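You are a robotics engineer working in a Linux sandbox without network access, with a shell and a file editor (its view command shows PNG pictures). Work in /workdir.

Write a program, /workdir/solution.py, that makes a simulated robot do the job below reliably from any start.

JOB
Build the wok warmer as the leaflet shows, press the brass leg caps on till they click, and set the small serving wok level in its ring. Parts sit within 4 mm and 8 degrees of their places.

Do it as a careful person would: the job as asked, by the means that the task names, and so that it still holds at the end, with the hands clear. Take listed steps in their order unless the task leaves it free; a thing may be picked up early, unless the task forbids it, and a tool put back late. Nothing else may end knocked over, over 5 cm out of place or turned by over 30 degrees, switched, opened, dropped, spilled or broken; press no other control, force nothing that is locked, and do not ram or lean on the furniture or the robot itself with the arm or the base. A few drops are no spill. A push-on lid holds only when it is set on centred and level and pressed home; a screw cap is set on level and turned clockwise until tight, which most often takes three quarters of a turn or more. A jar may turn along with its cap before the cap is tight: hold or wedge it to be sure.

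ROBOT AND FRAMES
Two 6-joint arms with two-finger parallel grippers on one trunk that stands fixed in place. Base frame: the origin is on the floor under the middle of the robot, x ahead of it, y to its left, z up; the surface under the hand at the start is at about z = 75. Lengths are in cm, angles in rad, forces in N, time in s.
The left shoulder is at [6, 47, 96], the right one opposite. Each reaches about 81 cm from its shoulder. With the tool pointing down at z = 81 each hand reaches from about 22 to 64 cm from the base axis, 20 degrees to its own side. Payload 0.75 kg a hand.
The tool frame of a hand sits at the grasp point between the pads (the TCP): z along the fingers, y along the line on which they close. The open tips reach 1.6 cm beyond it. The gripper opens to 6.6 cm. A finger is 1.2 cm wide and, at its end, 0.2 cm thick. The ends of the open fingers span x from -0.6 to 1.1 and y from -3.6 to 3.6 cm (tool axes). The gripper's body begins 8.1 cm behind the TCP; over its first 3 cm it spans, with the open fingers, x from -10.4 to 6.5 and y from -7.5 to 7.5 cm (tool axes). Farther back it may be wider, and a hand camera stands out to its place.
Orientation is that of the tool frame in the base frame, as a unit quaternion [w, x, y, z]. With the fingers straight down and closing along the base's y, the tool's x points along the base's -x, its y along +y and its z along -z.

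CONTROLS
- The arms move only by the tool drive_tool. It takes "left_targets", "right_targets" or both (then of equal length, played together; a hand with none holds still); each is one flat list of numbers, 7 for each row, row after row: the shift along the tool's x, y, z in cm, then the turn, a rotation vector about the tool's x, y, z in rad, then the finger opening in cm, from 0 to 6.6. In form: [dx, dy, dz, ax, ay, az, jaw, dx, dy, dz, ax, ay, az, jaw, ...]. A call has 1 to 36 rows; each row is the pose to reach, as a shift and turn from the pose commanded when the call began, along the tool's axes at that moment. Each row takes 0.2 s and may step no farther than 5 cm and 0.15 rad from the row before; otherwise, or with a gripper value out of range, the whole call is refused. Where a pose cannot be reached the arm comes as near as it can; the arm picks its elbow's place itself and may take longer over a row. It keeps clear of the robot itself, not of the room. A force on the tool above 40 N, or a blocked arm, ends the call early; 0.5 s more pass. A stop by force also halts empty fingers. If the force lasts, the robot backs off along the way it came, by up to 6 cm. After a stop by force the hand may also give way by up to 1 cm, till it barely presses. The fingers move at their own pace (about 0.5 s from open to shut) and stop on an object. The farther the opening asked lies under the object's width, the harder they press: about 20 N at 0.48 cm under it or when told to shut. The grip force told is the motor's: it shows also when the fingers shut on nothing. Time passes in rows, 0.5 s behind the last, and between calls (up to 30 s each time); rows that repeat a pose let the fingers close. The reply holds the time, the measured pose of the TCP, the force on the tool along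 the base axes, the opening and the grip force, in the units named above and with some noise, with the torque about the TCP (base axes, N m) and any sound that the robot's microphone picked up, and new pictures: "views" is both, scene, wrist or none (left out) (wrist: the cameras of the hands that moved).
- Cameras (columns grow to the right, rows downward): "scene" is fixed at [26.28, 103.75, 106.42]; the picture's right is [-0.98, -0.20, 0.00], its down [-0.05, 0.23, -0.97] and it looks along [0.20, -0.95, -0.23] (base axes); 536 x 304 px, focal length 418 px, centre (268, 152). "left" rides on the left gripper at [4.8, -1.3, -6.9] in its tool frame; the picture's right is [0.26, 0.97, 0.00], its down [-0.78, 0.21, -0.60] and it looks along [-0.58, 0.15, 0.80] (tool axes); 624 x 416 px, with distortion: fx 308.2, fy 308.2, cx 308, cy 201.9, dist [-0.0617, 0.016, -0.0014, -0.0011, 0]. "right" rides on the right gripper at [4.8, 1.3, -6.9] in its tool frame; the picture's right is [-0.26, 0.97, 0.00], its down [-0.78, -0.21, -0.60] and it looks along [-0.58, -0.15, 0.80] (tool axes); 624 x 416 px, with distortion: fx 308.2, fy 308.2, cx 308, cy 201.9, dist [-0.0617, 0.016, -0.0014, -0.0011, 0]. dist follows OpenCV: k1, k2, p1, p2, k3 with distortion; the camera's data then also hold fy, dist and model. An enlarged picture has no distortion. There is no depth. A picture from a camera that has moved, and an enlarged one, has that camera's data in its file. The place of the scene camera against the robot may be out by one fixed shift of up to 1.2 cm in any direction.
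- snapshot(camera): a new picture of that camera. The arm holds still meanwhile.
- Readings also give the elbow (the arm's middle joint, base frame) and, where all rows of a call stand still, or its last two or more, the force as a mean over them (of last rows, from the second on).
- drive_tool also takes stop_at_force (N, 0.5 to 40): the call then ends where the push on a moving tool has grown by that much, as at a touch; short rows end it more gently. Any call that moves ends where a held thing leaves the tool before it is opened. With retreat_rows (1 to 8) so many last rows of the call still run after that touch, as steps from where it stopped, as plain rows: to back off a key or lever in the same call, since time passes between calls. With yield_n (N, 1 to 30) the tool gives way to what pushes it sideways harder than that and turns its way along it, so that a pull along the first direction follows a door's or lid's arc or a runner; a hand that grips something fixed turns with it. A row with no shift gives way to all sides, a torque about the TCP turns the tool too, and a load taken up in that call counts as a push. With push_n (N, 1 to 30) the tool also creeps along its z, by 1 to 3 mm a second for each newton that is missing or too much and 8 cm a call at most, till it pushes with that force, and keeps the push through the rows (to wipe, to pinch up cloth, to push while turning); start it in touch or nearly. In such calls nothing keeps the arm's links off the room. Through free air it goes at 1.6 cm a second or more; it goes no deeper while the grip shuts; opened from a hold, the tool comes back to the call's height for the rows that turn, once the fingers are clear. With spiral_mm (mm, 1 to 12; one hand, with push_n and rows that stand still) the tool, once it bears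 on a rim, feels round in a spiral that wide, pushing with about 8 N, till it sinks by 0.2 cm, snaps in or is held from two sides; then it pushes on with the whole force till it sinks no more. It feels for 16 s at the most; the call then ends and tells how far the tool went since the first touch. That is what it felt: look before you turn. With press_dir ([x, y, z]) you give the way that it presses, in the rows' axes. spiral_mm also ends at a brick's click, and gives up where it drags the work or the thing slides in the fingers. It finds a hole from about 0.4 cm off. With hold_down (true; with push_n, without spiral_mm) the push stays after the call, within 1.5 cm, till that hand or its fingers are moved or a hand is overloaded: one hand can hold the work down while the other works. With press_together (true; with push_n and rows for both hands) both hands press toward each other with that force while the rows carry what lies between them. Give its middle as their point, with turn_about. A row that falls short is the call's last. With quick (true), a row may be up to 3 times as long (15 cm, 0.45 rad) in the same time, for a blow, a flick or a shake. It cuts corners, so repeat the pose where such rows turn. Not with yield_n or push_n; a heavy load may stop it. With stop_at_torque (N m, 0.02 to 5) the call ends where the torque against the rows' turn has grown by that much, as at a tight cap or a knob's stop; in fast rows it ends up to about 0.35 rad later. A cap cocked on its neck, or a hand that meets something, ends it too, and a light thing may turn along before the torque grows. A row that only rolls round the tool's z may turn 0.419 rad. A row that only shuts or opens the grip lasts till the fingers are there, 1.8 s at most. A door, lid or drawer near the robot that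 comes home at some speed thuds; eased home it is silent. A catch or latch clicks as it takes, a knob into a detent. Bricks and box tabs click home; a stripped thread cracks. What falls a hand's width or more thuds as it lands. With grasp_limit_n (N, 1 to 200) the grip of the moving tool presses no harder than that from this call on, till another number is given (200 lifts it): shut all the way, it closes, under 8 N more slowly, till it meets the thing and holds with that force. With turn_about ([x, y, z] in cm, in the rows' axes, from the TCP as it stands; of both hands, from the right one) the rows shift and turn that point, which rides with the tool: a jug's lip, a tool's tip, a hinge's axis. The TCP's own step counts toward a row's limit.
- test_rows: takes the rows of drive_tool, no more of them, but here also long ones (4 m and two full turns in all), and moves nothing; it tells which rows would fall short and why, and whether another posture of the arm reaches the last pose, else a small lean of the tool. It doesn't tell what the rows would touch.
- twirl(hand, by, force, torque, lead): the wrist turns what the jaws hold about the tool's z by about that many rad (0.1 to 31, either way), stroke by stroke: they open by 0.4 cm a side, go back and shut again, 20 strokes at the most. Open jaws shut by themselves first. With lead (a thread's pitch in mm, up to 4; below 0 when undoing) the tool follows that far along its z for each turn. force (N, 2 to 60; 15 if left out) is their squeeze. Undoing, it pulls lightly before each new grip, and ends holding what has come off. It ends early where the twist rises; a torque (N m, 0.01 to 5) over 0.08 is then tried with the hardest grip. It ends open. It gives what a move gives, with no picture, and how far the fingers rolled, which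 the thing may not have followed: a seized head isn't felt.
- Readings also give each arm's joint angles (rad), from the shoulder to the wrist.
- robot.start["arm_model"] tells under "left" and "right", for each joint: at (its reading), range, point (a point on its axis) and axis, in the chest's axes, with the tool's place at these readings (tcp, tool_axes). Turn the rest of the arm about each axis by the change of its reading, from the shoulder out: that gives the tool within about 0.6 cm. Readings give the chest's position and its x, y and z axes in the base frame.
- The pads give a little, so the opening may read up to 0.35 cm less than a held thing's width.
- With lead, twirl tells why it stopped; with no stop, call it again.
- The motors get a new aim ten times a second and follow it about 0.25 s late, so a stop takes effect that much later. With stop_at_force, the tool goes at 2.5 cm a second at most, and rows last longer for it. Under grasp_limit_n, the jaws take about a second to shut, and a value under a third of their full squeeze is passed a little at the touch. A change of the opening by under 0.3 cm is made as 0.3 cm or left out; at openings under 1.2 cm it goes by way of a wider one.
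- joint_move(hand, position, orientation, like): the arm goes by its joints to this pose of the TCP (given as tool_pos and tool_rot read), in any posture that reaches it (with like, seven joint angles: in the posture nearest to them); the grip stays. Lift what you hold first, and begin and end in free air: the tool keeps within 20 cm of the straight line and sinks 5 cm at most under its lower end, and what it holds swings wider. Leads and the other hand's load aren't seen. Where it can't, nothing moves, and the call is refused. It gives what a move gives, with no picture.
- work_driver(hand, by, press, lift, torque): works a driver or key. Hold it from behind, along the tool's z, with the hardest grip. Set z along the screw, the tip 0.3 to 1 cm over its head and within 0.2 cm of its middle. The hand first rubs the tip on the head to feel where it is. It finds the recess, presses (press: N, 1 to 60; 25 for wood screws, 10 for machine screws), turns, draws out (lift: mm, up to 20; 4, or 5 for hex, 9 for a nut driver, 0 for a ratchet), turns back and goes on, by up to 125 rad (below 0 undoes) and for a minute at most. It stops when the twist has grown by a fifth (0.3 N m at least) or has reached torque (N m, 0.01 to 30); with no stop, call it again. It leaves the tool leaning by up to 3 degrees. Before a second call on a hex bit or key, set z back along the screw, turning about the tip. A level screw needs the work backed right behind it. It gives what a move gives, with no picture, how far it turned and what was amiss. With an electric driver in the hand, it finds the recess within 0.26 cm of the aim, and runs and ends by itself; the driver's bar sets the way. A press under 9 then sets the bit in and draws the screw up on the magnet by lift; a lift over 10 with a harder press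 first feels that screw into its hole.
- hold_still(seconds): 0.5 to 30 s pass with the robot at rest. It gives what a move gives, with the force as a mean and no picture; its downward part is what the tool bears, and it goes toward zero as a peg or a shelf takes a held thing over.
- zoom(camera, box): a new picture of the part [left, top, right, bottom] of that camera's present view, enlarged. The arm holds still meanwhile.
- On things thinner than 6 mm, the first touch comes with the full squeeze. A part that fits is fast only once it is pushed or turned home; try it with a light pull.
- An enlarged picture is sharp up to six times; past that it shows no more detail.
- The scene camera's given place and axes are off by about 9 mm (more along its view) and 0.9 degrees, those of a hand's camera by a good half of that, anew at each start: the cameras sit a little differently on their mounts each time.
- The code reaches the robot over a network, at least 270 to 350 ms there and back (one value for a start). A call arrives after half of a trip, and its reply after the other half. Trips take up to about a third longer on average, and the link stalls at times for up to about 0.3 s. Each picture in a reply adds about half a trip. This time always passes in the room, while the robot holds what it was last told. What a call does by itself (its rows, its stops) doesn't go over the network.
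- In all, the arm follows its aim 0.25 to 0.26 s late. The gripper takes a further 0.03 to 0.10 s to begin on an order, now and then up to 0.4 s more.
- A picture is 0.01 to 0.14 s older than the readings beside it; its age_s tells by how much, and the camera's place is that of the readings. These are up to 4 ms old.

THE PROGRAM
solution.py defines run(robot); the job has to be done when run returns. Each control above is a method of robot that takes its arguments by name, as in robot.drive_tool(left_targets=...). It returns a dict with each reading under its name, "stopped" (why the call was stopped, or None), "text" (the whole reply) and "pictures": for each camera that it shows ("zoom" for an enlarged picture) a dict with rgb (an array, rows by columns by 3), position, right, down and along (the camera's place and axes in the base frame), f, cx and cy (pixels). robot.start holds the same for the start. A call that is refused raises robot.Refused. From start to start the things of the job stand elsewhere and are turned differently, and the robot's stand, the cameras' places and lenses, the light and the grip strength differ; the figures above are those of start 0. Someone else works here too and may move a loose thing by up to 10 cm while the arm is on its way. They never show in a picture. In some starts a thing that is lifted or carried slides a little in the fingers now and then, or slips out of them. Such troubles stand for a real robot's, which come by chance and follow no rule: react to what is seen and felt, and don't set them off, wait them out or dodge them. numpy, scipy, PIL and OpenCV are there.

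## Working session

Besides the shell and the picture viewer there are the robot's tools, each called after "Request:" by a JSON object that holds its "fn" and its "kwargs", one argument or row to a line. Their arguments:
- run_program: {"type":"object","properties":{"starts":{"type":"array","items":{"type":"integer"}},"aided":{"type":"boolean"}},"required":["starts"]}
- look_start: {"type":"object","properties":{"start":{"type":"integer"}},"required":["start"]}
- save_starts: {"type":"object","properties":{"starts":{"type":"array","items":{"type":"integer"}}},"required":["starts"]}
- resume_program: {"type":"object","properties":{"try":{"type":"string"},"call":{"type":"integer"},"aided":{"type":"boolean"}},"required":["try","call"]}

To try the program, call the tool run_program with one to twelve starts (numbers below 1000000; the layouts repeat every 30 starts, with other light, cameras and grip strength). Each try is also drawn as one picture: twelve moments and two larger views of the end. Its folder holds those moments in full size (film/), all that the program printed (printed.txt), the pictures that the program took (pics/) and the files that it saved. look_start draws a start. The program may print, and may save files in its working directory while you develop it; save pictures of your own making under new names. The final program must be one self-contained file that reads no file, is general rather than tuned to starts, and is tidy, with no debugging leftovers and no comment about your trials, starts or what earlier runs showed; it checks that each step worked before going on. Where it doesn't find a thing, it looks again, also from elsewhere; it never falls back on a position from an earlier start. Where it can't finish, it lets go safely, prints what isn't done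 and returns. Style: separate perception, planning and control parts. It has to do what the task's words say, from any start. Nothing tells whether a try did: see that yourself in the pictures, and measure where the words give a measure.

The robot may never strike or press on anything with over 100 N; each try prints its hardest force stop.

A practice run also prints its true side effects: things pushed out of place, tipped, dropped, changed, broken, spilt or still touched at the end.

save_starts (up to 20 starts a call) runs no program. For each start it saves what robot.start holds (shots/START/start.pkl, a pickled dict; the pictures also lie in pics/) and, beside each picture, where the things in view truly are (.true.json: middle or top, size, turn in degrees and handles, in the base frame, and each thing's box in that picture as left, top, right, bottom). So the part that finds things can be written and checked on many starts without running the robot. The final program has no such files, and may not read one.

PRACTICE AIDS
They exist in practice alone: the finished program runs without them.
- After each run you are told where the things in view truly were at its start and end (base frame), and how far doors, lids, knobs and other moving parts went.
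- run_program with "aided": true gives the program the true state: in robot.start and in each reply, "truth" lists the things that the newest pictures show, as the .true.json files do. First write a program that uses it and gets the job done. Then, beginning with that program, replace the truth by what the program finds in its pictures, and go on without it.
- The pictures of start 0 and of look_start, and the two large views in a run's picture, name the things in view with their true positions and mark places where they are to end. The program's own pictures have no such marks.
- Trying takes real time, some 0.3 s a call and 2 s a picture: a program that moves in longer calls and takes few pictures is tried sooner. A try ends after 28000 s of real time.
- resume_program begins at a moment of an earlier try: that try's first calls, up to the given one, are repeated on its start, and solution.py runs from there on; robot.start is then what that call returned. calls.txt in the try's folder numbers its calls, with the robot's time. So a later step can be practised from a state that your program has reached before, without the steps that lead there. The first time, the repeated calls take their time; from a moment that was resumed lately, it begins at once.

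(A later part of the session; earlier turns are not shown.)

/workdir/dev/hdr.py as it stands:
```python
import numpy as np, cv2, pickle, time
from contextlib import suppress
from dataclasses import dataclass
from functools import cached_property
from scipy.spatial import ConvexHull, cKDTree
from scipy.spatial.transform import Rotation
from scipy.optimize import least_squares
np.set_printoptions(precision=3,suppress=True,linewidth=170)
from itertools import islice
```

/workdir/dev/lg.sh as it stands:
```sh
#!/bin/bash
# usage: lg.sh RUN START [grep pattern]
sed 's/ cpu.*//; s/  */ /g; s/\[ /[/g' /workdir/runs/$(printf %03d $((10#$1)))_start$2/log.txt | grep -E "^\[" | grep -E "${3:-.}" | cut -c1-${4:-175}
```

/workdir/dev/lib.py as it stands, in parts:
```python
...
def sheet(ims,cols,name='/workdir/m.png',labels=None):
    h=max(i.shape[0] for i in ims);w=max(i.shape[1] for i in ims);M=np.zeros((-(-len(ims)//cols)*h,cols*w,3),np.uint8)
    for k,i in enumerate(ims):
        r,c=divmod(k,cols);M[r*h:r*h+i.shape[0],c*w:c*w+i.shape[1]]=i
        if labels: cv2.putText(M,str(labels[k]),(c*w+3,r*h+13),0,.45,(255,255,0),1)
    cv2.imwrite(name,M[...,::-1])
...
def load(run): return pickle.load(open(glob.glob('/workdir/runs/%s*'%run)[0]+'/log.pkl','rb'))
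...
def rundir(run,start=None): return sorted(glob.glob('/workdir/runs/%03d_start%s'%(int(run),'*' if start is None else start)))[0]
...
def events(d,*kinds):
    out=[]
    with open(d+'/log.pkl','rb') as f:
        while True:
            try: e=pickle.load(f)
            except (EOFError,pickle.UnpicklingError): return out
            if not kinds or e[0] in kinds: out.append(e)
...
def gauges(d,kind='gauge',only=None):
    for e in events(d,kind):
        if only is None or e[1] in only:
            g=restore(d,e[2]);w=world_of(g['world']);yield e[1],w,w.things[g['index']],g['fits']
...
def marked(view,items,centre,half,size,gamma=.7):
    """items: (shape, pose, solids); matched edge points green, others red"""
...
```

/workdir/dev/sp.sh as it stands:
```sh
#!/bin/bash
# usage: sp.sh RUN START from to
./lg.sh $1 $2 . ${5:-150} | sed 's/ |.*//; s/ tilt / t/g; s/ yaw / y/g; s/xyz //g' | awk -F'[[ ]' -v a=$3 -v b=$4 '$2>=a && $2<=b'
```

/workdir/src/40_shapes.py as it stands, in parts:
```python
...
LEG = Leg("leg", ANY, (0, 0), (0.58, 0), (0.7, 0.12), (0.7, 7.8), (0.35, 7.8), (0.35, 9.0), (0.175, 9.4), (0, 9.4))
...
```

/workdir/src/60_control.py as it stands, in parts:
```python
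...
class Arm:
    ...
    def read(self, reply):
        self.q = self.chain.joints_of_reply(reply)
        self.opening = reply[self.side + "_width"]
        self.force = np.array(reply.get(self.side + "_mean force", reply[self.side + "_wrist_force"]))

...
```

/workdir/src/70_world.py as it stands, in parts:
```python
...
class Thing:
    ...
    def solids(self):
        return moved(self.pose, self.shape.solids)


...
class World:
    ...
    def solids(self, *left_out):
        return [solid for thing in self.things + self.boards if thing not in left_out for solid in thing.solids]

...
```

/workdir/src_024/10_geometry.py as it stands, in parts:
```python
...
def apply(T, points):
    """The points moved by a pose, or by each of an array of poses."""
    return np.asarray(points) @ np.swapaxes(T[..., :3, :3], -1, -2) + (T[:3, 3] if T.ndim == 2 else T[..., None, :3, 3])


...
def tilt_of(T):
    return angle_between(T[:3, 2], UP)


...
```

Request:
{"fn": "run_program", "kwargs": {
  "starts": [42,43,44,45,46,47,48,49],
  "aided": true
}}

```text
start 42: the program ran to its end; ended at 3588 s after 1447 calls; force stops 5, the hardest at 42 N; side effects: none; picture: runs/025_start42/film.png
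truly, at the start (base frame, cm): iron warmer base middle [43.7, 7.6, 76.1], turned -97.0 degrees; burner holder middle [39.8, -9.0, 77.2], turned -152.0 degrees; blue fuel cell middle [40.2, -17.4, 77.6], turned -179.0 degrees; brass flame collar middle [30.3, -26.3, 76.5], turned -2.0 degrees; green wind plate middle [50.3, -14.2, 78.7], turned -2.0 degrees; green wind plate middle [50.0, -21.2, 78.7], turned -2.0 degrees; green wind plate middle [49.7, -28.2, 78.7], turned -2.0 degrees; warmer leg middle [59.4, -12.6, 80.6], turned -92.0 degrees; warmer leg middle [59.1, -18.6, 80.6], turned -92.0 degrees; warmer leg middle [58.9, -24.6, 80.6], turned -92.0 degrees; warmer leg middle [58.6, -30.6, 80.6], turned -92.0 degrees; black wok ring middle [40.0, 33.0, 77.4], turned -88.0 degrees; small serving wok middle [60.5, 33.9, 79.0], turned -88.0 degrees; brass leg cap middle [50.0, -9.6, 76.6], turned 167.0 degrees; brass leg cap middle [36.0, -24.4, 76.6], turned -74.0 degrees; brass leg cap middle [54.1, -32.8, 76.6], turned -125.0 degrees
truly, at the end (base frame, cm): iron warmer base middle [32.3, 9.0, 76.1], turned -115.0 degrees; burner holder middle [32.3, 8.9, 77.3], turned -179.0 degrees; blue fuel cell middle [32.2, 8.9, 78.0], turned -172.0 degrees; brass flame collar middle [32.2, 8.9, 79.4], turned -17.0 degrees; green wind plate middle [51.5, -2.5, 75.1], turned -10.0 degrees; green wind plate middle [37.7, 5.8, 79.5], turned 155.0 degrees; green wind plate middle [34.9, 14.5, 78.8], turned -25.0 degrees; warmer leg middle [44.0, 7.6, 76.3], turned -56.0 degrees; warmer leg middle [29.5, 16.9, 80.7], turned -53.0 degrees; warmer leg middle [35.3, 1.2, 80.7], turned -52.0 degrees; warmer leg middle [58.7, -30.5, 80.6], turned -2.0 degrees; black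 wok ring middle [40.0, 33.0, 77.4], turned -88.0 degrees; small serving wok middle [31.9, 9.2, 83.4], turned -115.0 degrees; brass leg cap middle [29.3, 17.5, 85.1], turned 174.0 degrees; brass leg cap middle [39.2, -6.1, 75.8], turned 9.0 degrees; brass leg cap middle [54.2, -32.7, 76.6], turned -125.0 degrees
fails ['wind plate', 'wind plate', 'leg', 'leg', 'wok']
done 14 cpu 1040

start 43: the program ran to its end; ended at 2687 s after 1148 calls; force stops 3, the hardest at 45 N; side effects: none; picture: runs/025_start43/film.png
truly, at the start (base frame, cm): iron warmer base middle [53.2, 8.4, 76.1], turned -92.0 degrees; burner holder middle [31.1, -26.6, 77.2], turned 34.0 degrees; blue fuel cell middle [43.6, -11.3, 77.6], turned -17.0 degrees; brass flame collar middle [41.3, -30.5, 76.5], turned -90.0 degrees; green wind plate middle [51.8, -14.5, 78.7], turned 0.0 degrees; green wind plate middle [51.8, -21.5, 78.7], turned 0.0 degrees; green wind plate middle [51.8, -28.5, 78.7], turned 0.0 degrees; warmer leg middle [60.8, -12.5, 80.6], turned -90.0 degrees; warmer leg middle [60.8, -18.5, 80.6], turned -90.0 degrees; warmer leg middle [60.8, -24.5, 80.6], turned -90.0 degrees; warmer leg middle [60.8, -30.5, 80.6], turned -90.0 degrees; black wok ring middle [37.5, 33.2, 77.4], turned -88.0 degrees; small serving wok middle [58.0, 33.8, 79.0], turned -88.0 degrees; brass leg cap middle [52.0, -18.5, 76.6], turned -37.0 degrees; brass leg cap middle [55.5, -25.8, 76.6], turned 25.0 degrees; brass leg cap middle [34.4, -37.2, 75.7], turned 58.0 degrees
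truly, at the end (base frame, cm): iron warmer base middle [39.2, 3.5, 76.1], turned -88.0 degrees; burner holder middle [39.1, 3.5, 77.3], turned 171.0 degrees; blue fuel cell middle [39.2, 3.5, 78.0], turned 29.0 degrees; green wind plate middle [39.0, 9.6, 78.8], turned 2.0 degrees; green wind plate middle [45.2, 3.7, 78.8], turned -88.0 degrees; green wind plate middle [39.3, -2.6, 78.8], turned 2.0 degrees; warmer leg middle [60.6, -12.8, 80.6], turned -85.0 degrees; warmer leg middle [44.8, 9.6, 80.7], turned -61.0 degrees; warmer leg middle [33.1, 9.2, 80.7], turned -54.0 degrees; warmer leg middle [60.4, -30.7, 80.6], turned -93.0 degrees; black wok ring middle [37.5, 33.2, 77.4], turned -88.0 degrees; small serving wok middle [39.1, 3.1, 83.1], turned -92.0 degrees; brass leg cap middle [35.5, 7.4, 76.7], turned -22.0 degrees; brass leg cap middle [45.2, 10.1, 85.1], turned -128.0 degrees; brass leg cap middle [32.7, 9.6, 85.1], turned 41.0 degrees; brass leg cap middle [34.4, -37.2, 75.7], turned 58.0 degrees
fails ['leg', 'leg', 'wok']
done 14 cpu 615

start 44: the program ran to its end; ended at 2071 s after 1001 calls; force stops 4, the hardest at 44 N; side effects: none; picture: runs/025_start44/film.png
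truly, at the start (base frame, cm): iron warmer base middle [54.2, 3.3, 76.1], turned -99.0 degrees; burner holder middle [38.3, -16.0, 77.2], turned 119.0 degrees; blue fuel cell middle [45.2, -27.4, 77.6], turned -90.0 degrees; brass flame collar middle [45.3, -36.4, 76.5], turned -90.0 degrees; green wind plate middle [55.7, -20.4, 78.7], turned 0.0 degrees; green wind plate middle [55.7, -27.4, 78.7], turned 0.0 degrees; green wind plate middle [55.8, -34.4, 78.7], turned 0.0 degrees; warmer leg middle [64.7, -18.3, 80.6], turned -90.0 degrees; warmer leg middle [64.7, -24.3, 80.6], turned -90.0 degrees; warmer leg middle [64.8, -30.3, 80.6], turned -90.0 degrees; warmer leg middle [64.8, -36.3, 80.6], turned -90.0 degrees; black wok ring middle [43.3, 29.0, 77.4], turned -90.0 degrees; small serving wok middle [63.8, 29.0, 79.0], turned -90.0 degrees; brass leg cap middle [36.2, -23.4, 76.6], turned 128.0 degrees; brass leg cap middle [56.1, -37.6, 76.6], turned 132.0 degrees; brass leg cap middle [39.8, -26.7, 76.6], turned -17.0 degrees
truly, at the end (base frame, cm): iron warmer base middle [41.1, -1.9, 76.1], turned -102.0 degrees; burner holder middle [41.1, -1.9, 77.3], turned 131.0 degrees; brass flame collar middle [41.1, -1.9, 79.4], turned -56.0 degrees; green wind plate middle [46.7, -3.2, 78.8], turned 78.0 degrees; green wind plate middle [39.8, -7.6, 78.8], turned -12.0 degrees; warmer leg middle [45.3, -8.4, 80.7], turned -87.0 degrees; warmer leg middle [64.7, -30.4, 80.6], turned -88.0 degrees; black wok ring middle [41.1, -1.9, 84.1], turned -102.0 degrees; small serving wok middle [41.1, -1.9, 86.5], turned -102.0 degrees; brass leg cap middle [45.3, -8.4, 85.2], turned 146.0 degrees; brass leg cap middle [49.3, -11.5, 75.8], turned 172.0 degrees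; warmer parts board middle [50.7, -27.4, 76.0], turned -90.0 degrees; serving wok board middle [53.3, 29.0, 76.0], turned -90.0 degrees; folded work t-shirt middle [54.4, -58.4, 77.9], turned -89.0 degrees; folded work t-shirt middle [54.4, -57.6, 76.0], turned -92.0 degrees; brass thumb nut middle [50.3, 67.5, 75.7], turned -90.0 degrees
fails ['leg']
done 16 cpu 259

start 45: the program ran to its end; ended at 2319 s after 967 calls; force stops 0; side effects: none; picture: runs/025_start45/film.png
truly, at the start (base frame, cm): iron warmer base middle [53.9, -4.0, 76.1], turned -178.0 degrees; burner holder middle [42.5, -22.6, 77.2], turned -84.0 degrees; blue fuel cell middle [32.1, -37.9, 77.6], turned 70.0 degrees; brass flame collar middle [41.0, -42.8, 76.5], turned -94.0 degrees; green wind plate middle [51.8, -24.5, 78.7], turned 0.0 degrees; green wind plate middle [51.8, -31.5, 78.7], turned 0.0 degrees; green wind plate middle [51.8, -38.5, 78.7], turned 0.0 degrees; warmer leg middle [60.8, -22.5, 80.6], turned -90.0 degrees; warmer leg middle [60.8, -28.5, 80.6], turned -90.0 degrees; warmer leg middle [60.8, -34.5, 80.6], turned -90.0 degrees; warmer leg middle [60.8, -40.5, 80.6], turned -90.0 degrees; black wok ring middle [37.2, 21.2, 77.4], turned -86.0 degrees; small serving wok middle [57.7, 22.6, 79.0], turned -86.0 degrees; brass leg cap middle [31.7, -44.0, 76.6], turned 50.0 degrees; brass leg cap middle [27.1, -25.7, 75.7], turned -59.0 degrees; brass leg cap middle [65.6, -45.3, 75.7], turned -11.0 degrees
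truly, at the end (base frame, cm): iron warmer base middle [38.4, -3.5, 76.1], turned -158.0 degrees; burner holder middle [43.1, -26.0, 78.8], turned -151.0 degrees; blue fuel cell middle [32.1, -37.9, 77.6], turned 70.0 degrees; brass flame collar middle [41.0, -42.8, 76.5], turned -94.0 degrees; green wind plate middle [43.6, -1.6, 78.8], turned 112.0 degrees; green wind plate middle [40.6, -8.9, 78.8], turned 21.0 degrees; green wind plate middle [33.0, -5.6, 78.8], turned 112.0 degrees; warmer leg middle [31.3, -0.5, 80.7], turned -52.0 degrees; warmer leg middle [41.5, 3.7, 80.7], turned -171.0 degrees; warmer leg middle [45.6, -6.6, 80.7], turned -37.0 degrees; warmer leg middle [60.7, -40.5, 80.6], turned -88.0 degrees; black wok ring middle [40.4, 1.9, 79.7], turned -87.0 degrees; small serving wok middle [57.7, 22.8, 79.0], turned -86.0 degrees; brass leg cap middle [31.7, -44.0, 76.6], turned 50.0 degrees; brass leg cap middle [27.1, -25.7, 75.7], turned -59.0 degrees; brass leg cap middle [65.6, -45.3, 75.7], turned -11.0 degrees
fails ['burner holder', 'leg', 'wok ring']
done 10 cpu 565

start 46: the program ran to its end; ended at 3385 s after 1522 calls; force stops 2, the hardest at 40 N; side effects: none; picture: runs/025_start46/film.png
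truly, at the start (base frame, cm): iron warmer base middle [46.6, 8.2, 76.1], turned 171.0 degrees; burner holder middle [35.8, -14.0, 77.2], turned -13.0 degrees; blue fuel cell middle [39.7, -22.2, 77.6], turned -165.0 degrees; brass flame collar middle [41.8, -29.9, 76.5], turned -93.0 degrees; green wind plate middle [53.1, -14.4, 78.7], turned -3.0 degrees; green wind plate middle [52.8, -21.4, 78.7], turned -3.0 degrees; green wind plate middle [52.4, -28.4, 78.7], turned -3.0 degrees; warmer leg middle [62.2, -12.9, 80.6], turned -93.0 degrees; warmer leg middle [61.9, -18.9, 80.6], turned -93.0 degrees; warmer leg middle [61.6, -24.9, 80.6], turned -93.0 degrees; warmer leg middle [61.3, -30.9, 80.6], turned -93.0 degrees; black wok ring middle [38.3, 34.0, 77.4], turned -90.0 degrees; small serving wok middle [58.8, 34.0, 79.0], turned -90.0 degrees; brass leg cap middle [49.9, -24.5, 76.6], turned 89.0 degrees; brass leg cap middle [36.4, -31.5, 76.6], turned -24.0 degrees; brass leg cap middle [33.1, -27.7, 76.6], turned 32.0 degrees
truly, at the end (base frame, cm): iron warmer base middle [37.8, 4.6, 76.1], turned 179.0 degrees; burner holder middle [37.8, 4.5, 77.3], turned 0.0 degrees; blue fuel cell middle [37.9, 4.5, 78.0], turned -136.0 degrees; brass flame collar middle [37.9, 4.5, 79.4], turned -40.0 degrees; green wind plate middle [37.8, -1.5, 78.8], turned -1.0 degrees; green wind plate middle [36.2, -8.7, 75.1], turned 3.0 degrees; green wind plate middle [43.9, 4.4, 78.8], turned 89.0 degrees; warmer leg middle [31.9, 10.5, 80.7], turned 80.0 degrees; warmer leg middle [54.6, -19.5, 76.9], turned 58.0 degrees; warmer leg middle [53.1, -24.3, 77.2], turned 64.0 degrees; warmer leg middle [51.8, -29.9, 77.6], turned -92.0 degrees; black wok ring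 middle [38.3, 34.0, 77.4], turned -90.0 degrees; small serving wok middle [38.1, 4.5, 83.1], turned 176.0 degrees; brass leg cap middle [46.7, -13.8, 75.8], turned 7.0 degrees; brass leg cap middle [38.9, -39.8, 78.1], turned -19.0 degrees; brass leg cap middle [31.5, 10.9, 85.1], turned -57.0 degrees
fails ['wind plate', 'leg', 'leg', 'leg', 'wok']
done 13 cpu 759

start 47: the program ran to its end; ended at 3866 s after 1485 calls; force stops 0; side effects: none; picture: runs/025_start47/film.png
truly, at the start (base frame, cm): iron warmer base middle [40.5, 7.4, 76.1], turned -175.0 degrees; burner holder middle [45.7, -9.0, 77.2], turned 143.0 degrees; blue fuel cell middle [40.0, -21.7, 77.6], turned -90.0 degrees; brass flame collar middle [35.2, -30.7, 76.5], turned -136.0 degrees; green wind plate middle [50.5, -14.6, 78.7], turned 0.0 degrees; green wind plate middle [50.5, -21.6, 78.7], turned 0.0 degrees; green wind plate middle [50.6, -28.6, 78.7], turned 0.0 degrees; warmer leg middle [59.5, -12.6, 80.6], turned -90.0 degrees; warmer leg middle [59.5, -18.6, 80.6], turned -90.0 degrees; warmer leg middle [59.5, -24.6, 80.6], turned -90.0 degrees; warmer leg middle [59.6, -30.6, 80.6], turned -90.0 degrees; black wok ring middle [39.3, 34.7, 77.4], turned -94.0 degrees; small serving wok middle [59.7, 33.4, 79.0], turned -94.0 degrees; brass leg cap middle [45.4, -31.3, 76.6], turned -151.0 degrees; brass leg cap middle [45.2, -17.6, 76.6], turned 86.0 degrees; warmer parts board middle [45.5, -21.7, 76.0], turned -90.0 degrees
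truly, at the end (base frame, cm): iron warmer base middle [35.0, 3.2, 76.1], turned -177.0 degrees; burner holder middle [35.5, 3.9, 78.9], turned 168.0 degrees; green wind plate middle [40.9, 3.4, 78.8], turned -87.0 degrees; green wind plate middle [28.9, 2.9, 78.8], turned 93.0 degrees; green wind plate middle [56.3, -20.3, 77.2], turned 113.0 degrees; warmer leg middle [41.1, -2.4, 80.7], turned -56.0 degrees; warmer leg middle [40.6, 9.3, 80.7], turned -41.0 degrees; warmer leg middle [38.9, -3.7, 77.5], turned -154.0 degrees; warmer leg middle [59.7, -30.5, 80.6], turned -85.0 degrees; black wok ring middle [39.3, 34.7, 77.4], turned -94.0 degrees; small serving wok middle [33.9, 2.9, 84.6], turned -179.0 degrees; brass leg cap middle [41.0, 9.8, 85.1], turned 95.0 degrees; brass leg cap middle [45.2, -17.5, 76.6], turned 85.0 degrees; serving wok board middle [49.2, 34.0, 76.0], turned -94.0 degrees; warmer parts board middle [45.6, -21.7, 76.0], turned -90.0 degrees; folded work t-shirt middle [48.2, -52.9, 77.9], turned -89.0 degrees
fails ['wind plate', 'leg', 'leg', 'wok']
done 14 cpu 1634

start 48: the program ran to its end; ended at 2657 s after 1318 calls; force stops 0; side effects: none; picture: runs/025_start48/film.png
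truly, at the start (base frame, cm): iron warmer base middle [53.0, 14.5, 76.1], turned -5.0 degrees; burner holder middle [45.1, -3.8, 77.2], turned -171.0 degrees; blue fuel cell middle [42.0, -13.6, 77.6], turned -62.0 degrees; brass flame collar middle [33.1, -6.4, 76.2], turned 126.0 degrees; green wind plate middle [56.8, -9.5, 78.7], turned 0.0 degrees; green wind plate middle [56.8, -16.5, 78.7], turned 0.0 degrees; green wind plate middle [56.8, -23.5, 78.7], turned 0.0 degrees; warmer leg middle [65.8, -7.5, 80.6], turned -90.0 degrees; warmer leg middle [65.8, -13.5, 80.6], turned -90.0 degrees; warmer leg middle [65.8, -19.5, 80.6], turned -90.0 degrees; warmer leg middle [65.8, -25.5, 80.6], turned -90.0 degrees; black wok ring middle [43.3, 39.0, 77.4], turned -90.0 degrees; small serving wok middle [63.8, 39.0, 79.0], turned -90.0 degrees; brass leg cap middle [62.0, -28.9, 76.6], turned 42.0 degrees; brass leg cap middle [46.7, -27.8, 76.6], turned 162.0 degrees; brass leg cap middle [49.8, -9.3, 76.6], turned 0.0 degrees
truly, at the end (base frame, cm): iron warmer base middle [41.0, 10.1, 76.1], turned -16.0 degrees; burner holder middle [41.0, 10.2, 77.3], turned -169.0 degrees; brass flame collar middle [41.1, 10.1, 79.4], turned -150.0 degrees; green wind plate middle [35.5, 11.8, 78.8], turned 74.0 degrees; warmer leg middle [47.8, 14.0, 80.7], turned -119.0 degrees; warmer leg middle [34.2, 6.3, 80.7], turned -30.0 degrees; warmer leg middle [44.9, 3.4, 80.7], turned -60.0 degrees; black wok ring middle [41.0, 10.2, 84.1], turned -106.0 degrees; small serving wok middle [41.0, 10.2, 86.5], turned 164.0 degrees; brass leg cap middle [34.2, 6.3, 85.1], turned -155.0 degrees; brass leg cap middle [47.8, 14.0, 85.1], turned -33.0 degrees; folded work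 t-shirt middle [53.1, -47.9, 77.9], turned -89.0 degrees; serving wok board middle [53.3, 39.0, 76.0], turned -90.0 degrees; folded work t-shirt middle [53.7, -47.2, 76.0], turned -91.0 degrees; warmer parts board middle [51.9, -16.3, 76.0], turned -90.0 degrees
fails []
done 17 cpu 277

start 49: the program ran to its end; ended at 2071 s after 1071 calls; force stops 0; side effects: none; picture: runs/025_start49/film.png
truly, at the start (base frame, cm): iron warmer base middle [38.8, 7.3, 76.1], turned -95.0 degrees; burner holder middle [31.4, -24.8, 77.0], turned 168.0 degrees; blue fuel cell middle [50.8, -8.8, 77.6], turned 95.0 degrees; brass flame collar middle [44.4, -30.4, 76.5], turned -86.0 degrees; green wind plate middle [53.9, -13.8, 78.7], turned 4.0 degrees; green wind plate middle [54.3, -20.8, 78.7], turned 4.0 degrees; green wind plate middle [54.8, -27.8, 78.7], turned 4.0 degrees; warmer leg middle [62.7, -11.2, 80.6], turned -86.0 degrees; warmer leg middle [63.1, -17.2, 80.6], turned -86.0 degrees; warmer leg middle [63.5, -23.2, 80.6], turned -86.0 degrees; warmer leg middle [63.9, -29.2, 80.6], turned -86.0 degrees; black wok ring middle [39.3, 35.2, 77.4], turned -94.0 degrees; small serving wok middle [59.7, 33.6, 79.0], turned -94.0 degrees; brass leg cap middle [35.3, -13.0, 76.6], turned -86.0 degrees; brass leg cap middle [43.3, -16.5, 76.6], turned -55.0 degrees; brass leg cap middle [50.4, -23.8, 76.6], turned 41.0 degrees
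truly, at the end (base frame, cm): iron warmer base middle [38.3, 4.0, 76.1], turned -86.0 degrees; burner holder middle [38.4, 3.9, 77.3], turned 63.0 degrees; brass flame collar middle [38.3, 3.9, 79.4], turned -49.0 degrees; green wind plate middle [44.1, 4.3, 78.8], turned 94.0 degrees; green wind plate middle [38.7, -1.8, 78.8], turned 4.0 degrees; warmer leg middle [33.2, -1.9, 80.7], turned 19.0 degrees; warmer leg middle [44.2, -1.1, 80.7], turned -55.0 degrees; black wok ring middle [38.3, 4.0, 84.1], turned -176.0 degrees; small serving wok middle [38.3, 3.9, 86.5], turned -86.0 degrees; brass leg cap middle [33.2, -1.9, 85.1], turned -79.0 degrees; brass leg cap middle [44.2, -1.1, 85.2], turned -51.0 degrees; serving wok board middle [49.2, 34.4, 76.0], turned -94.0 degrees; folded work t-shirt middle [48.2, -52.9, 77.9], turned -89.0 degrees; folded work t-shirt middle [48.7, -52.2, 76.0], turned -91.0 degrees; warmer parts board middle [49.4, -21.1, 76.0], turned -86.0 degrees
fails []
done 17 cpu 220
```

```bash
cd /workdir/dev; for s in 42 43 44 45 46 47 48 49; do echo "== $s: $(./lg.sh 25 $s RESULT 120 | sed 's/ [0-9]*s\] RESULT//; s/^\[//; s/ s$//; s/wind //; s/wok ring/ring/; s/leg cap/cap/g' | tr '\n' ';')"; done; cat ../runs/025_*/log.txt | grep TROUBLE | sed 's/.*TROUBLE //; s/ |.*//; s/(stopped in row [0-9]*//' | cut -c1-70 | sort | uniq -c | sort -rn
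```

```text
== 42: 276 ok flame collar 1 116;421 ok plate 1 305;488 FAILED plate the right arm finds no way;643 FAILED plate no hand can bring a wind plate to its place;715 FAILED leg the left arm did not arrive (stopped in row 8 (left hand): the force on the tool passed it;923 ok leg 5 327;1000 FAILED leg the leg is not where it was;1179 ok cap 0 219;1446 FAILED wok a wok is nowhere to be seen;
== 43: 502 ok plate 1 253;601 ok leg 3 240;675 ok leg 1 143;776 FAILED leg the leg is not where it was;875 FAILED leg a finger has met something;1004 ok cap 0 206;1147 FAILED wok the base is nowhere to be seen;
== 44: 339 ok plate 1 135;481 ok leg 1 139;582 ok leg 1 121;659 FAILED leg the right arm did not arrive (held back);957 ok cap 0 191;
== 45: 296 FAILED burner holder the burner holder can't be made out in the hand;517 ok plate 1 248;581 ok leg 1 132;649 ok leg 1 132;762 FAILED leg a finger has met something;966 FAILED ring a wok ring is nowhere to be seen;
== 46: 297 ok flame collar 1 124;385 ok plate 1 163;589 ok plate 2 434;735 FAILED plate no hand can bring a wind plate to its place;822 FAILED leg the right arm did not arrive (held back);1056 FAILED leg the fingers have shut on the wrong thing;1153 FAILED leg the right arm did not arrive (stopped in row 2 (right hand): the held thing left the tool;1322 ok cap 0 437;1508 FAILED wok the base is not where it was;
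== 47: 297 ok flame collar 3 178;406 ok plate 1 211;564 FAILED plate no hand can bring a wind plate to its place;784 ok plate 4 429;918 FAILED leg the leg is not where it was;985 ok leg 1 130;1081 FAILED leg the leg is not where it was;1163 ok cap 0 169;1484 FAILED wok a wok is nowhere to be seen;
== 48: 471 ok plate 1 127;687 ok plate 4 457;754 ok leg 1 151;839 ok leg 1 173;984 ok ring 1 115;1201 ok cap 0 153;1280 ok cap 0 145;
== 49: 292 ok flame collar 2 169;426 ok plate 2 215;749 ok ring 1 124;878 ok cap 0 158;1027 ok cap 0 145;
     42 the right arm did not arrive (chaos)
     31 the leg is not where it was
     21 no hand can bring a wind plate to its place
     13 a finger has met something
     10 a wok is nowhere to be seen
      8 the fingers have shut on the wrong thing
      7 the right arm did not arrive  (right hand): the held thing left the to
      7 the base is not where it was
      6 the right arm did not arrive (held back)
      5 the right arm finds no way
      4 the wok has not stayed in its place
      4 the left arm did not arrive (chaos)
      4 the burner holder is not where it was
      4 the base is nowhere to be seen
      4 a wok ring is nowhere to be seen
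      3 the leg cap is not where it was
      3 the left arm did not arrive  (left hand): the force on the tool passed
      3 no hand can bring a leg to its place
      2 the wok is not where it was
      2 the left arm did not arrive  (left hand): the held thing left the tool
      2 the flame collar sits badly in the hand
      1 the wind plate is not where it was
      1 the wind plate has not stayed in its place
      1 the wind plate does not go in
      1 the leg sits badly in the hand
      1 the left arm did not arrive (held back)
      1 the fuel cell is not where it was
      1 the burner holder can't be made out in the hand
      1 a wind plate is nowhere to be seen
```

```bash
cd /workdir/dev; cat > sq.sh <<'E'
#!/bin/bash
./sp.sh $1 $2 $3 $4 400 | grep -vE "STATE|\] add |TEXT|thread True|\] lower|\(chaos\)|STOPPED" | sed -E 's/ [0-9]+s\]/]/; s/ moved \[[^]]*\]//; s/ y-?[0-9.]+//g; s/(\.[0-9])[0-9]/\1/g; s/ to \[.*\] t/ to t/' | cut -c1-${5:-150}
E
chmod +x sq.sh; ./sq.sh 25 43 676 875
```

```text
[678] inspect 0.5 [34.1 -7.5 76.1] t92.6 TRUE d[5.3 -16.4 -4.8] t0
[683] push -2.0 tip [38.6 -7.4 75.9] force [6.3 8.4 -2.7]
[684] push -2.0 tip [38.6 -8.2 76.0] force [6.9 7.3 -2.7]
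[685] push -2.0 tip [38.7 -9.0 75.9] force [6.4 7.2 -3.9]
[686] push -2.0 tip [38.8 -9.9 76.0] force [7.5 6.9 -3.1]
[687] push -2.0 tip [38.8 -10.8 76.0] force [7. 7.1 -3.4]
[688] push -2.0 tip [38.8 -11.6 76.0] force [6. 7.3 -3. ]
[689] push -2.0 tip [38.9 -12.5 76.1] force [6.2 6.8 -3.1]
[690] push -2.0 tip [38.9 -13.2 76.1] force [6. 5.6 -4. ]
[692] TROUBLE no hand can bring a leg to its place
[692] FIND leg [39.0 -14.5 75.6] 4
[701] search leg 43 [40.3 -2.7 76.6] t94 TRUE d[-4.2 -11.9 -4.1] t0 [33.5 -7.7 76.2] t89 TRUE d[0. -16.5 -4.5] t0 [29.6 -13.3 76.7] t89 TRUE d[-3.9 -2
[703] study 0.5 [44.9 -2.2 77.5] t96.1 TRUE d[-4.2 -11.7 -3.7] t0
[703] FIND leg [63.1 -20.3 76.4] 4
[711] search leg 43 [51.9 -15. 77. ] t87 TRUE d[-8.8 -3.4 -3.6] t13 [62.6 -25.9 76.4] t95 TRUE d[1.8 4.5 -4.2] t0 [63.3 -16.9 75.6] t95 TRUE d[2.6 -5.
[713] study 0.5 [56.4 -15.3 77.4] t94.8 TRUE d[-8.9 -3.7 -3.6] t13
[713] TAKE leg right [56.4 -15.3 77.4] t94.8 pitch 35/60 cost 6.3 to t0.0
[716] inspect 0.3 [56.4 -15.3 77.4] t94.8 TRUE d[-8.9 -3.7 -3.6] t13
[716] TROUBLE the leg is not where it was
[716] FIND leg [51.8 -15.2 77.0] 4
[724] search leg 43 [38.6 -7.6 76. ] t88 TRUE d[5.1 -16.4 -4.7] t0 [62.5 -26.1 76.5] t91 TRUE d[1.7 4.3 -4.1] t0
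[726] study 0.4 [43.4 -7.6 76.0] t88.4 TRUE d[5.2 -16.5 -4.5] t0
[728] study 0.4 [62.6 -30.6 76.5] t89.7 TRUE d[1.9 4.4 -4. ] t0
[728] transfer detour
[728] TAKE leg right [44.9 -2.2 77.5] t96.1 pitch 36/60 cost 6.9 to t0.0
[731] inspect 0.4 [44.9 -2.2 77.5] t96.1 TRUE d[-4.2 -11.7 -3.7] t0
[731] TROUBLE the leg is not where it was
[731] FIND leg [40.3 -2.5 77.0] 4
[740] search leg 43 [39.8 8.7 77. ] t86 TRUE d[-4.7 -0.5 -3.7] t0 [37. -7.5 75.8] t91 TRUE d[3.5 -16.3 -4.9] t0 [28.3 -12.6 76. ] t90 TRUE d[-5.2 -21.
[742] study 0.7 [44.4 8.9 77.3] t94.0 TRUE d[-4.8 -0.4 -3.7] t0
[742] transfer detour
[742] transfer detour
[742] TAKE leg right [62.6 -30.6 76.5] t89.7 pitch 15/0 cost 33.7 to t90.0
[745] inspect 0.2 [62.6 -30.6 76.5] t89.7 TRUE d[1.9 4.4 -4. ] t0
[745] TROUBLE the leg is not where it was
[745] FIND leg [62.6 -25.9 76.6] 4
[754] search leg 43 [56.9 -40.1 75.3] t94 TRUE d[-3.9 -9.7 -5.3] t0 [63.1 -25. 75.7] t93 TRUE d[2.3 5.4 -4.9] t0
[756] study 0.3 [61.4 -39.8 76.5] t97.9 TRUE d[-4. -9.4 -4.7] t0
[758] study 0.3 [62.9 -29.5 76.5] t94.2 TRUE d[2.4 5.5 -4.4] t0
[758] search leg 98 [51.2 -15.7 78.9] t59 TRUE d[-9.5 -4.1 -1.7] t13 [54.2 -39.3 76.7] t77 TRUE d[-6.6 -8.9 -3.9] t0 [50.4 -29.6 78.7] t57 TRUE d[-10.
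[760] study 0.4 [55.4 -15.3 76.9] t64.3 TRUE d[-9.5 -4.1 -1.6] t13
[760] transfer detour
[760] TAKE leg right [55.4 -15.3 76.9] t64.3 pitch 27/40 cost 3.4 to t0.0
[763] inspect 0.3 [55.4 -15.3 76.9] t64.3 TRUE d[-9.5 -4.1 -1.6] t13
[763] TROUBLE the leg is not where it was
[763] FIND leg [51.2 -15.7 78.9] 4
[771] search leg 43 [37.7 -2.9 76.9] t91 TRUE d[4.2 -11.7 -3.8] t0 [63.2 -17.3 75.6] t94 TRUE d[2.5 -5.7 -5. ] t13 [62.5 -25.8 76.5] t89 TRUE d[1.7 4.
[773] study 0.5 [33.1 -3.0 76.7] t88.2 TRUE d[4.3 -11.7 -3.8] t0
[773] transfer detour
[773] TAKE leg right [33.1 -3.0 76.7] t88.2 pitch 13/75 cost 8.7 to t0.0
[776] inspect 0.0 [33.1 -3.0 76.7] t88.2 TRUE d[4.3 -11.7 -3.8] t0
[776] TROUBLE the leg is not where it was
[776] RESULT FAILED leg the leg is not where it was
[777] FIND leg [46.4 -21.9 76.0] 4
[785] search leg 43 [52.2 -29. 76. ] t95 TRUE d[-8.6 1.4 -4.6] t0 [60.4 -12. 80.7] t12 TRUE d[-0.3 -0.4 0.1] t13 [33.1 -35.4 79.7] t10 TRUE d[-27.7 -5
[787] study 0.5 [47.4 -28.8 76.9] t94.8 TRUE d[-8.7 1.5 -4. ] t0
[787] TAKE leg right [47.4 -28.8 76.9] t94.8 pitch 5/90 cost 11.8 to t0.0
[790] inspect 0.4 [47.2 -28.9 77.1] t97.5 TRUE d[-8.9 1.4 -4.1] t0
[796] clasp width 1.1 off [0.0 0.1 0.0 0.2 -0.0 -0.2]
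[799] CHAOS drop at row 2 hand [55.2, -28.1, 82.6]
[801] FIND leg [51.9 -28.8 81.4 ] 4
[809] search leg 43 [41.2 -39.6 75.4] t92 TRUE d[-19.2 -8.9 -5.2] t0 [51.7 -39.9 75.9] t87 TRUE d[-8.7 -9.2 -4.7] t0
[811] study 0.5 [45.9 -39.8 75.5] t85.8 TRUE d[-19.1 -9. -4.7] t0
[811] TAKE leg right [45.9 -39.8 75.5] t85.8 pitch 16/90 cost 11.3 to t0.0
[815] inspect 0.5 [46. -39.5 75.3] t81.5 TRUE d[-19. -8.8 -4.6] t0
[822] TROUBLE a finger has met something
[822] TAKE leg right [46. -39.5 75.3] t81.5 pitch 35/60 cost 7.5 to t0.0
[826] inspect 0.4 [46.1 -39.9 76.1] t87.6 TRUE d[-18.9 -9.1 -4.3] t0
[835] TROUBLE a finger has met something
[835] TAKE leg right [46.1 -39.9 76.1] t87.6 pitch 40/60 cost 8.3 to t0.0
[839] inspect 0.4 [45.9 -39.6 76.1] t88.6 TRUE d[-19.1 -8.8 -4.3] t0
[850] TROUBLE the fingers have shut on the wrong thing
[850] TAKE leg right [45.9 -39.6 76.1] t88.6 pitch 33/75 cost 9.8 to t0.0
[853] inspect 0.3 [45.9 -39.6 76.1] t88.6 TRUE d[-19.1 -8.8 -4.3] t0
[853] TROUBLE the leg is not where it was
[853] FIND leg [41.2 -39.5 76.2] 4
[862] search leg 43 [41.7 -42. 76.4] t84 TRUE d[-18.7 -11.3 -4.2] t0 [32.1 -45.6 76.2] t86 TRUE d[-28.3 -14.9 -4.4] t0 [53. -41.3 76.5] t87 TRUE d[-7.
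[864] study 0.5 [46.4 -41.5 76.2] t85.5 TRUE d[-18.6 -11.1 -4. ] t0
[864] transfer none
[867] inspect 0.5 [46.5 -41.7 75.9 ] t83.1 TRUE d[-18.5 -11.2 -4.1] t0
[875] TROUBLE a finger has met something
[875] RESULT FAILED leg a finger has met something
```

```bash
cd /workdir/dev; cat > st.py <<'E'
exec(open('/workdir/dev/lib.py').read())
import re
def truths(d):
    """n -> latest known truth list"""
    out={};cur=[]
    for k,n,e in events(d,'call'):
        r=e['reply']
        if r.get('pictures') and 'truth' in r: out[n]=r['truth']['things'] if isinstance(r['truth'],dict) else r['truth']
    return out
def nearest(T,n,shape,c):
    c_=[t for m in T if n-12<m<=n for t in T[m] if t['name'].endswith(shape.name.split()[-1])]
    if not c_: return None,99
    t=min(c_,key=lambda t:np.linalg.norm(t['centre']-c));return t,np.linalg.norm(t['centre']-c)
if __name__=='__main__':
    import pickle
    R={}
    for s in range(42,50):
        d=rundir(25,s);T=truths(d)
        for kind in('study','inspect'):
          for k,n,e in events(d,kind):
            name=e['world']['things'][e['index']][0];shape=globals()[name];f=e['fits'][0];c=apply(f['pose'],shape.middle);t,dist=nearest(T,n,shape,c)
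            if kind=='inspect' and tilt_of(f['pose'])<.1: continue
            R.setdefault((name,kind,dist<1.0),[]).append((round(f['support'],2),s,n))
    pickle.dump(R,open('/tmp/R.pkl','wb'))
    for k in sorted(R): print(k,' '.join('%d'%(100*a) for a,_,_ in sorted(R[k])))
E
python st.py
```

```text
('CAP', 'inspect', np.True_) 96
('CAP', 'study', np.False_) 31 55 59 84 88 91 91 91 91 91 92 92 92 92 92 93 94
('CAP', 'study', np.True_) 66 74 75 78 85 85 88 89 89 89 90 90 90 90 90 91 91 91 91 91 91 92 92 92 92 92 92 93 93 93
('CELL', 'inspect', np.True_) 68 76
('CELL', 'study', np.True_) 78
('COLLAR', 'inspect', np.True_) 73
('COLLAR', 'study', np.True_) 66 68 68 70 71 71
('HOLDER', 'inspect', np.True_) 26 28 31 37 44 59 82
('HOLDER', 'study', np.True_) 57 63 68 68 71 72
('LEG', 'inspect', np.False_) 0 0 9 23 27 28 28 31 32 33 33 33 34 35 36 36 36 38 38 38 38 40 40 40 40 40 42 42 43 43 44 44 45 46 46 46 46 47 48 48 49 49 50 50 50 50 50 51 51 52 53 53 53 54 55 56 56 56 56 59 59 59 59 63 64 65
('LEG', 'inspect', np.True_) 80 80 81 83 86
('LEG', 'study', np.False_) 18 32 33 36 36 37 38 38 39 40 41 41 42 43 44 44 45 45 46 46 46 46 47 47 47 47 48 48 48 49 49 49 49 49 50 50 50 51 51 51 51 51 52 52 53 54 54 54 55 55 56 56 56 59 62 64 67 68 70 71 72 77 81
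('LEG', 'study', np.True_) 65 68 79
('PLATE', 'inspect', np.False_) 59 65 66 67 67 77 79 83 87 93
('PLATE', 'inspect', np.True_) 57 63 65 66 66 71 73 74 74 75 75 76 76 77 79 79 79 80 80 81 82 85 88 91 91 93 94 95 95 95 96 97 98
('PLATE', 'study', np.False_) 65 67 69 69 71 72 73 81 82
('PLATE', 'study', np.True_) 21 40 59 64 65 66 67 68 70 71 73 73 74 75 75 76 77 77 77 77 78 80 80 80 81 81 81 81
('RING', 'study', np.True_) 86 86 87
('WOK', 'study', np.False_) 24 24 25 25 25 26 26 27 27 28 28 33 33 34 34 34 34 38 81
('WOK', 'study', np.True_) 80 82 82 83 83 85
```

```bash
cd /workdir/dev; cat > /tmp/a.py <<'E'
exec(open('/workdir/dev/lib.py').read())
import pickle
R=pickle.load(open('/tmp/R.pkl','rb'));L=sorted(R[('LEG','study',False)]+R[('LEG','study',True)])[::-1][:18]
ims=[];lab=[]
for sup,s,n in L:
    d=rundir(25,s)
    for m,w,t,F in gauges(d,'study',[n]):
        v=F[0]['views'][0];T=F[0]['pose'];ims.append(marked(v,[(LEG,T,w.solids(t))],apply(T,LEG.middle),6.5,250));lab.append('%d/%d %.2f t%.0f'%(s,n,sup,np.degrees(tilt_of(T))))
sheet(ims,6,labels=lab)
E
python /tmp/a.py
```

```text
(no output)
```

View /workdir/m.png

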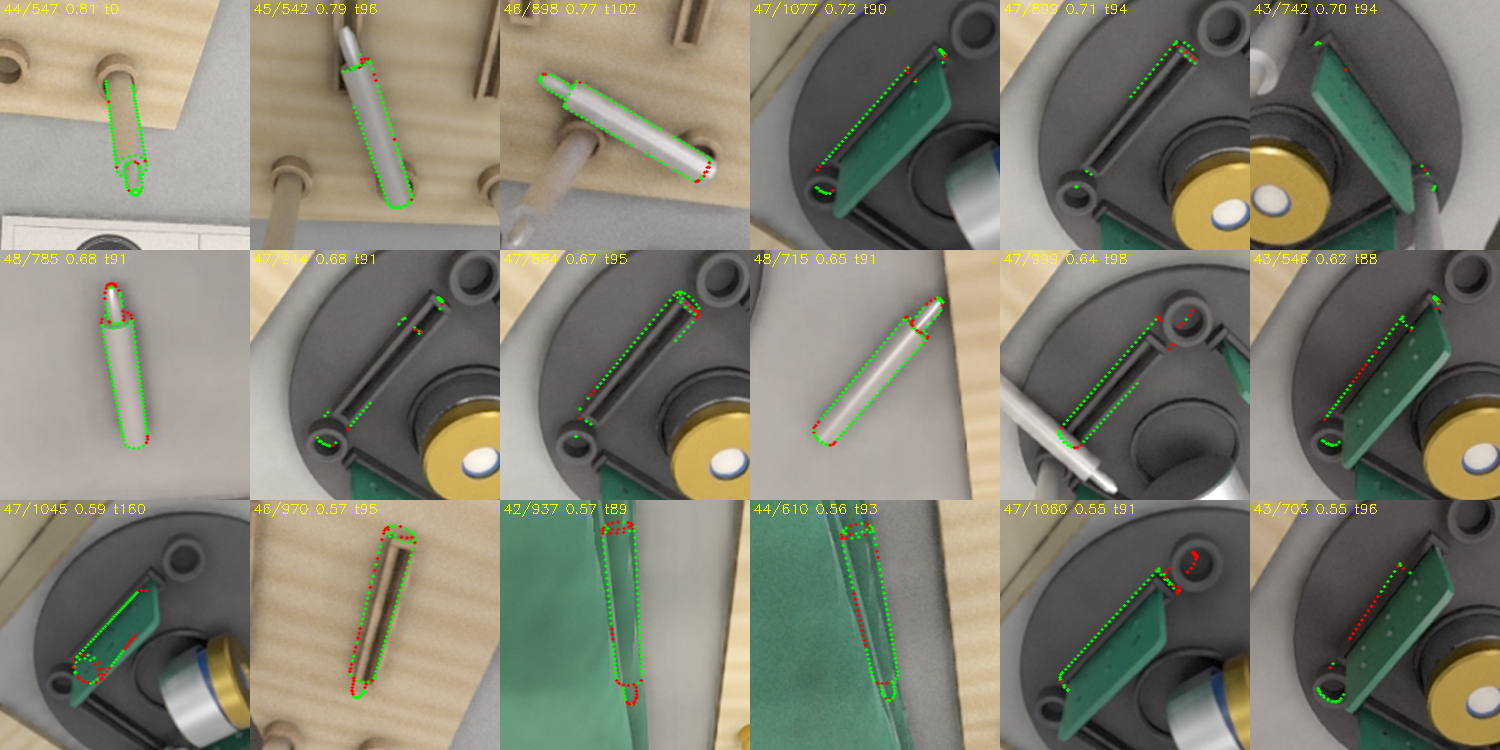

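```bash
cd /workdir/dev; sed -i 's/|STOPPED"/|STOPPED|\\] push"/' sq.sh; f(){ ./sq.sh $@ | grep -vE "\] (gauge|seat|search|transfer|FIND)" | sed 's/ TRUE.*//'; }; f 25 42 421 643 110; echo; f 25 46 589 735 110 | head -24; echo;  f 25 47 406 564 110 | head -24
```

```text
[421] RESULT ok wind plate 1 305 s
[421] TAKE wind plate right [50.7 -20.9 75.9 ] t0.0 pitch 0/0 cost 1.2 to t0.0
[424] inspect 0.8 [50.6 -21. 75.8] t0.5
[431] clasp width 0.1 off [-0. 0.0 -0.0 -0.1 -0.2 0.0]
[436] CHAOS drop at row 5 hand [39.9, -5.6, 88.6]
[448] study 0.7 [45.3 -4.7 76.1] t90.9
[448] TAKE wind plate right [45.3 -4.7 76.1] t90.9 pitch 46/45 cost 40.8 shallow to t90.0
[452] inspect 0.7 [45.3 -4.7 76.0] t90.3
[459] clasp width 5.4 off [0.1 -0.0 0.1 -0.0 0.2 0.1]
[488] TAKE wind plate left [41.2 1.4 79.5] t89.8 pitch 60/30 cost 10.2 to t0.0
[488] TROUBLE the right arm finds no way
[488] TAKE wind plate left [41.2 1.4 79.5] t89.8 pitch 60/30 cost 10.6 to t0.0
[488] TROUBLE the right arm finds no way
[488] TAKE wind plate left [41.2 1.4 79.5] t89.8 pitch 60/30 cost 11.3 to t0.0
[488] TROUBLE the right arm finds no way
[488] TAKE wind plate left [41.2 1.4 79.5] t89.8 pitch 60/30 cost 10.1 to t0.0
[488] TROUBLE the right arm finds no way
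[488] TAKE wind plate left [41.2 1.4 79.5] t89.8 pitch 60/30 cost 10.7 to t0.0
[488] TROUBLE the right arm finds no way
[488] RESULT FAILED wind plate the right arm finds no way
[490] TAKE wind plate right [51. -13.9 75.9 ] t0.0 pitch 20/20 cost 1.9 to t0.0
[493] inspect 0.8 [51.0 -13.8 75.7] t0.2
[500] clasp width 0.1 off [-0.1 0.0 -0.0 -0.0 0.0 0. ]
[504] CHAOS drop at row 2 hand [47.9, -6.0, 86.4]
[516] study 0.5 [48.8 -3.4 75.1] t66.9
[520] inspect 0.7 [48.8 -3.4 75.1] t67.7
[533] TROUBLE no hand can bring a wind plate to its place
[546] study 0.7 [49.7 -1.5 75.2] t89.1
[551] inspect 0.9 [49.6 -1.5 75.2] t89.9
[559] TROUBLE no hand can bring a wind plate to its place
[573] study 0.7 [49.7 -1.6 75.2] t89.1
[576] inspect 0.6 [49.6 -1.5 75.0] t88.5
[586] TROUBLE no hand can bring a wind plate to its place
[598] study 0.8 [50.7 -6.9 75.2] t90.6
[603] inspect 0.9 [50.7 -6.9 75.2] t90.3
[614] TROUBLE no hand can bring a wind plate to its place
[628] study 0.8 [51.3 -1.4 75.1] t89.4
[631] inspect 0.8 [51.3 -1.4 75.1] t89.4
[643] TROUBLE no hand can bring a wind plate to its place
[643] RESULT FAILED wind plate no hand can bring a wind plate to its place

[589] RESULT ok wind plate 2 434 s
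[594] inspect 0.6 [41.9 -6.8 75.1] t64.5
[603] TROUBLE no hand can bring a wind plate to its place
[613] study 0.7 [41.3 -8.2 75.7] t78.5
[616] inspect 0.6 [41.2 -8.2 75.3] t78.2
[631] TROUBLE no hand can bring a wind plate to its place
[641] study 0.7 [39.7 -8.3 75.7] t78.0
[644] inspect 0.7 [39.6 -8.4 75.3] t77.5
[659] TROUBLE no hand can bring a wind plate to its place
[669] study 0.7 [39.4 -3.9 76.5] t99.9
[673] inspect 0.9 [39.3 -4.1 76.3] t98.7
[684] TROUBLE no hand can bring a wind plate to its place
[695] study 0.6 [38.4 -5.4 75.3] t89.3
[700] inspect 0.9 [38.4 -5.4 75.3] t89.5
[710] TROUBLE no hand can bring a wind plate to its place
[722] study 0.6 [38.4 -5.4 75.3] t89.2
[725] inspect 0.9 [38.3 -5.6 75.1] t89.9
[735] TROUBLE no hand can bring a wind plate to its place
[735] RESULT FAILED wind plate no hand can bring a wind plate to its place

[406] RESULT ok wind plate 1 211 s
[406] TAKE wind plate right [51.5 -29.0 75.9 ] t0.0 pitch 0/0 cost 1.0 to t0.0
[410] inspect 0.8 [51.4 -29.1 75.7] t0.3
[417] clasp width 0.1 off [-0.1 -0.0 -0.1 -0.4 -0.0 -0.2]
[422] CHAOS drop at row 4 hand [38.3, -5.4, 89.0]
[434] study 0.2 [57.6 -16.4 77.9 ] t92.7
[456] study 0.7 [54.1 -20.0 76.8] t87.4
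[456] TAKE wind plate right [51.5 -22.0 75.9 ] t0.0 pitch 0/0 cost 1.2 to t0.0
[459] inspect 0.3 [51.5 -22.0 75.9 ] t0.0
[459] TROUBLE the wind plate is not where it was
[498] TROUBLE a wind plate is nowhere to be seen
[501] inspect 0.6 [54.1 -20.0 76.8] t87.9
[513] TROUBLE no hand can bring a wind plate to its place
[524] study 0.6 [54.1 -20.2 76.8] t87.5
[527] inspect 0.6 [54.1 -20.2 76.8] t88.6
[538] TROUBLE no hand can bring a wind plate to its place
[548] study 0.6 [54.0 -20.2 76.8] t87.8
[551] inspect 0.6 [54.0 -20.2 76.8] t88.7
[564] TROUBLE no hand can bring a wind plate to its place
[564] RESULT FAILED wind plate no hand can bring a wind plate to its place
```

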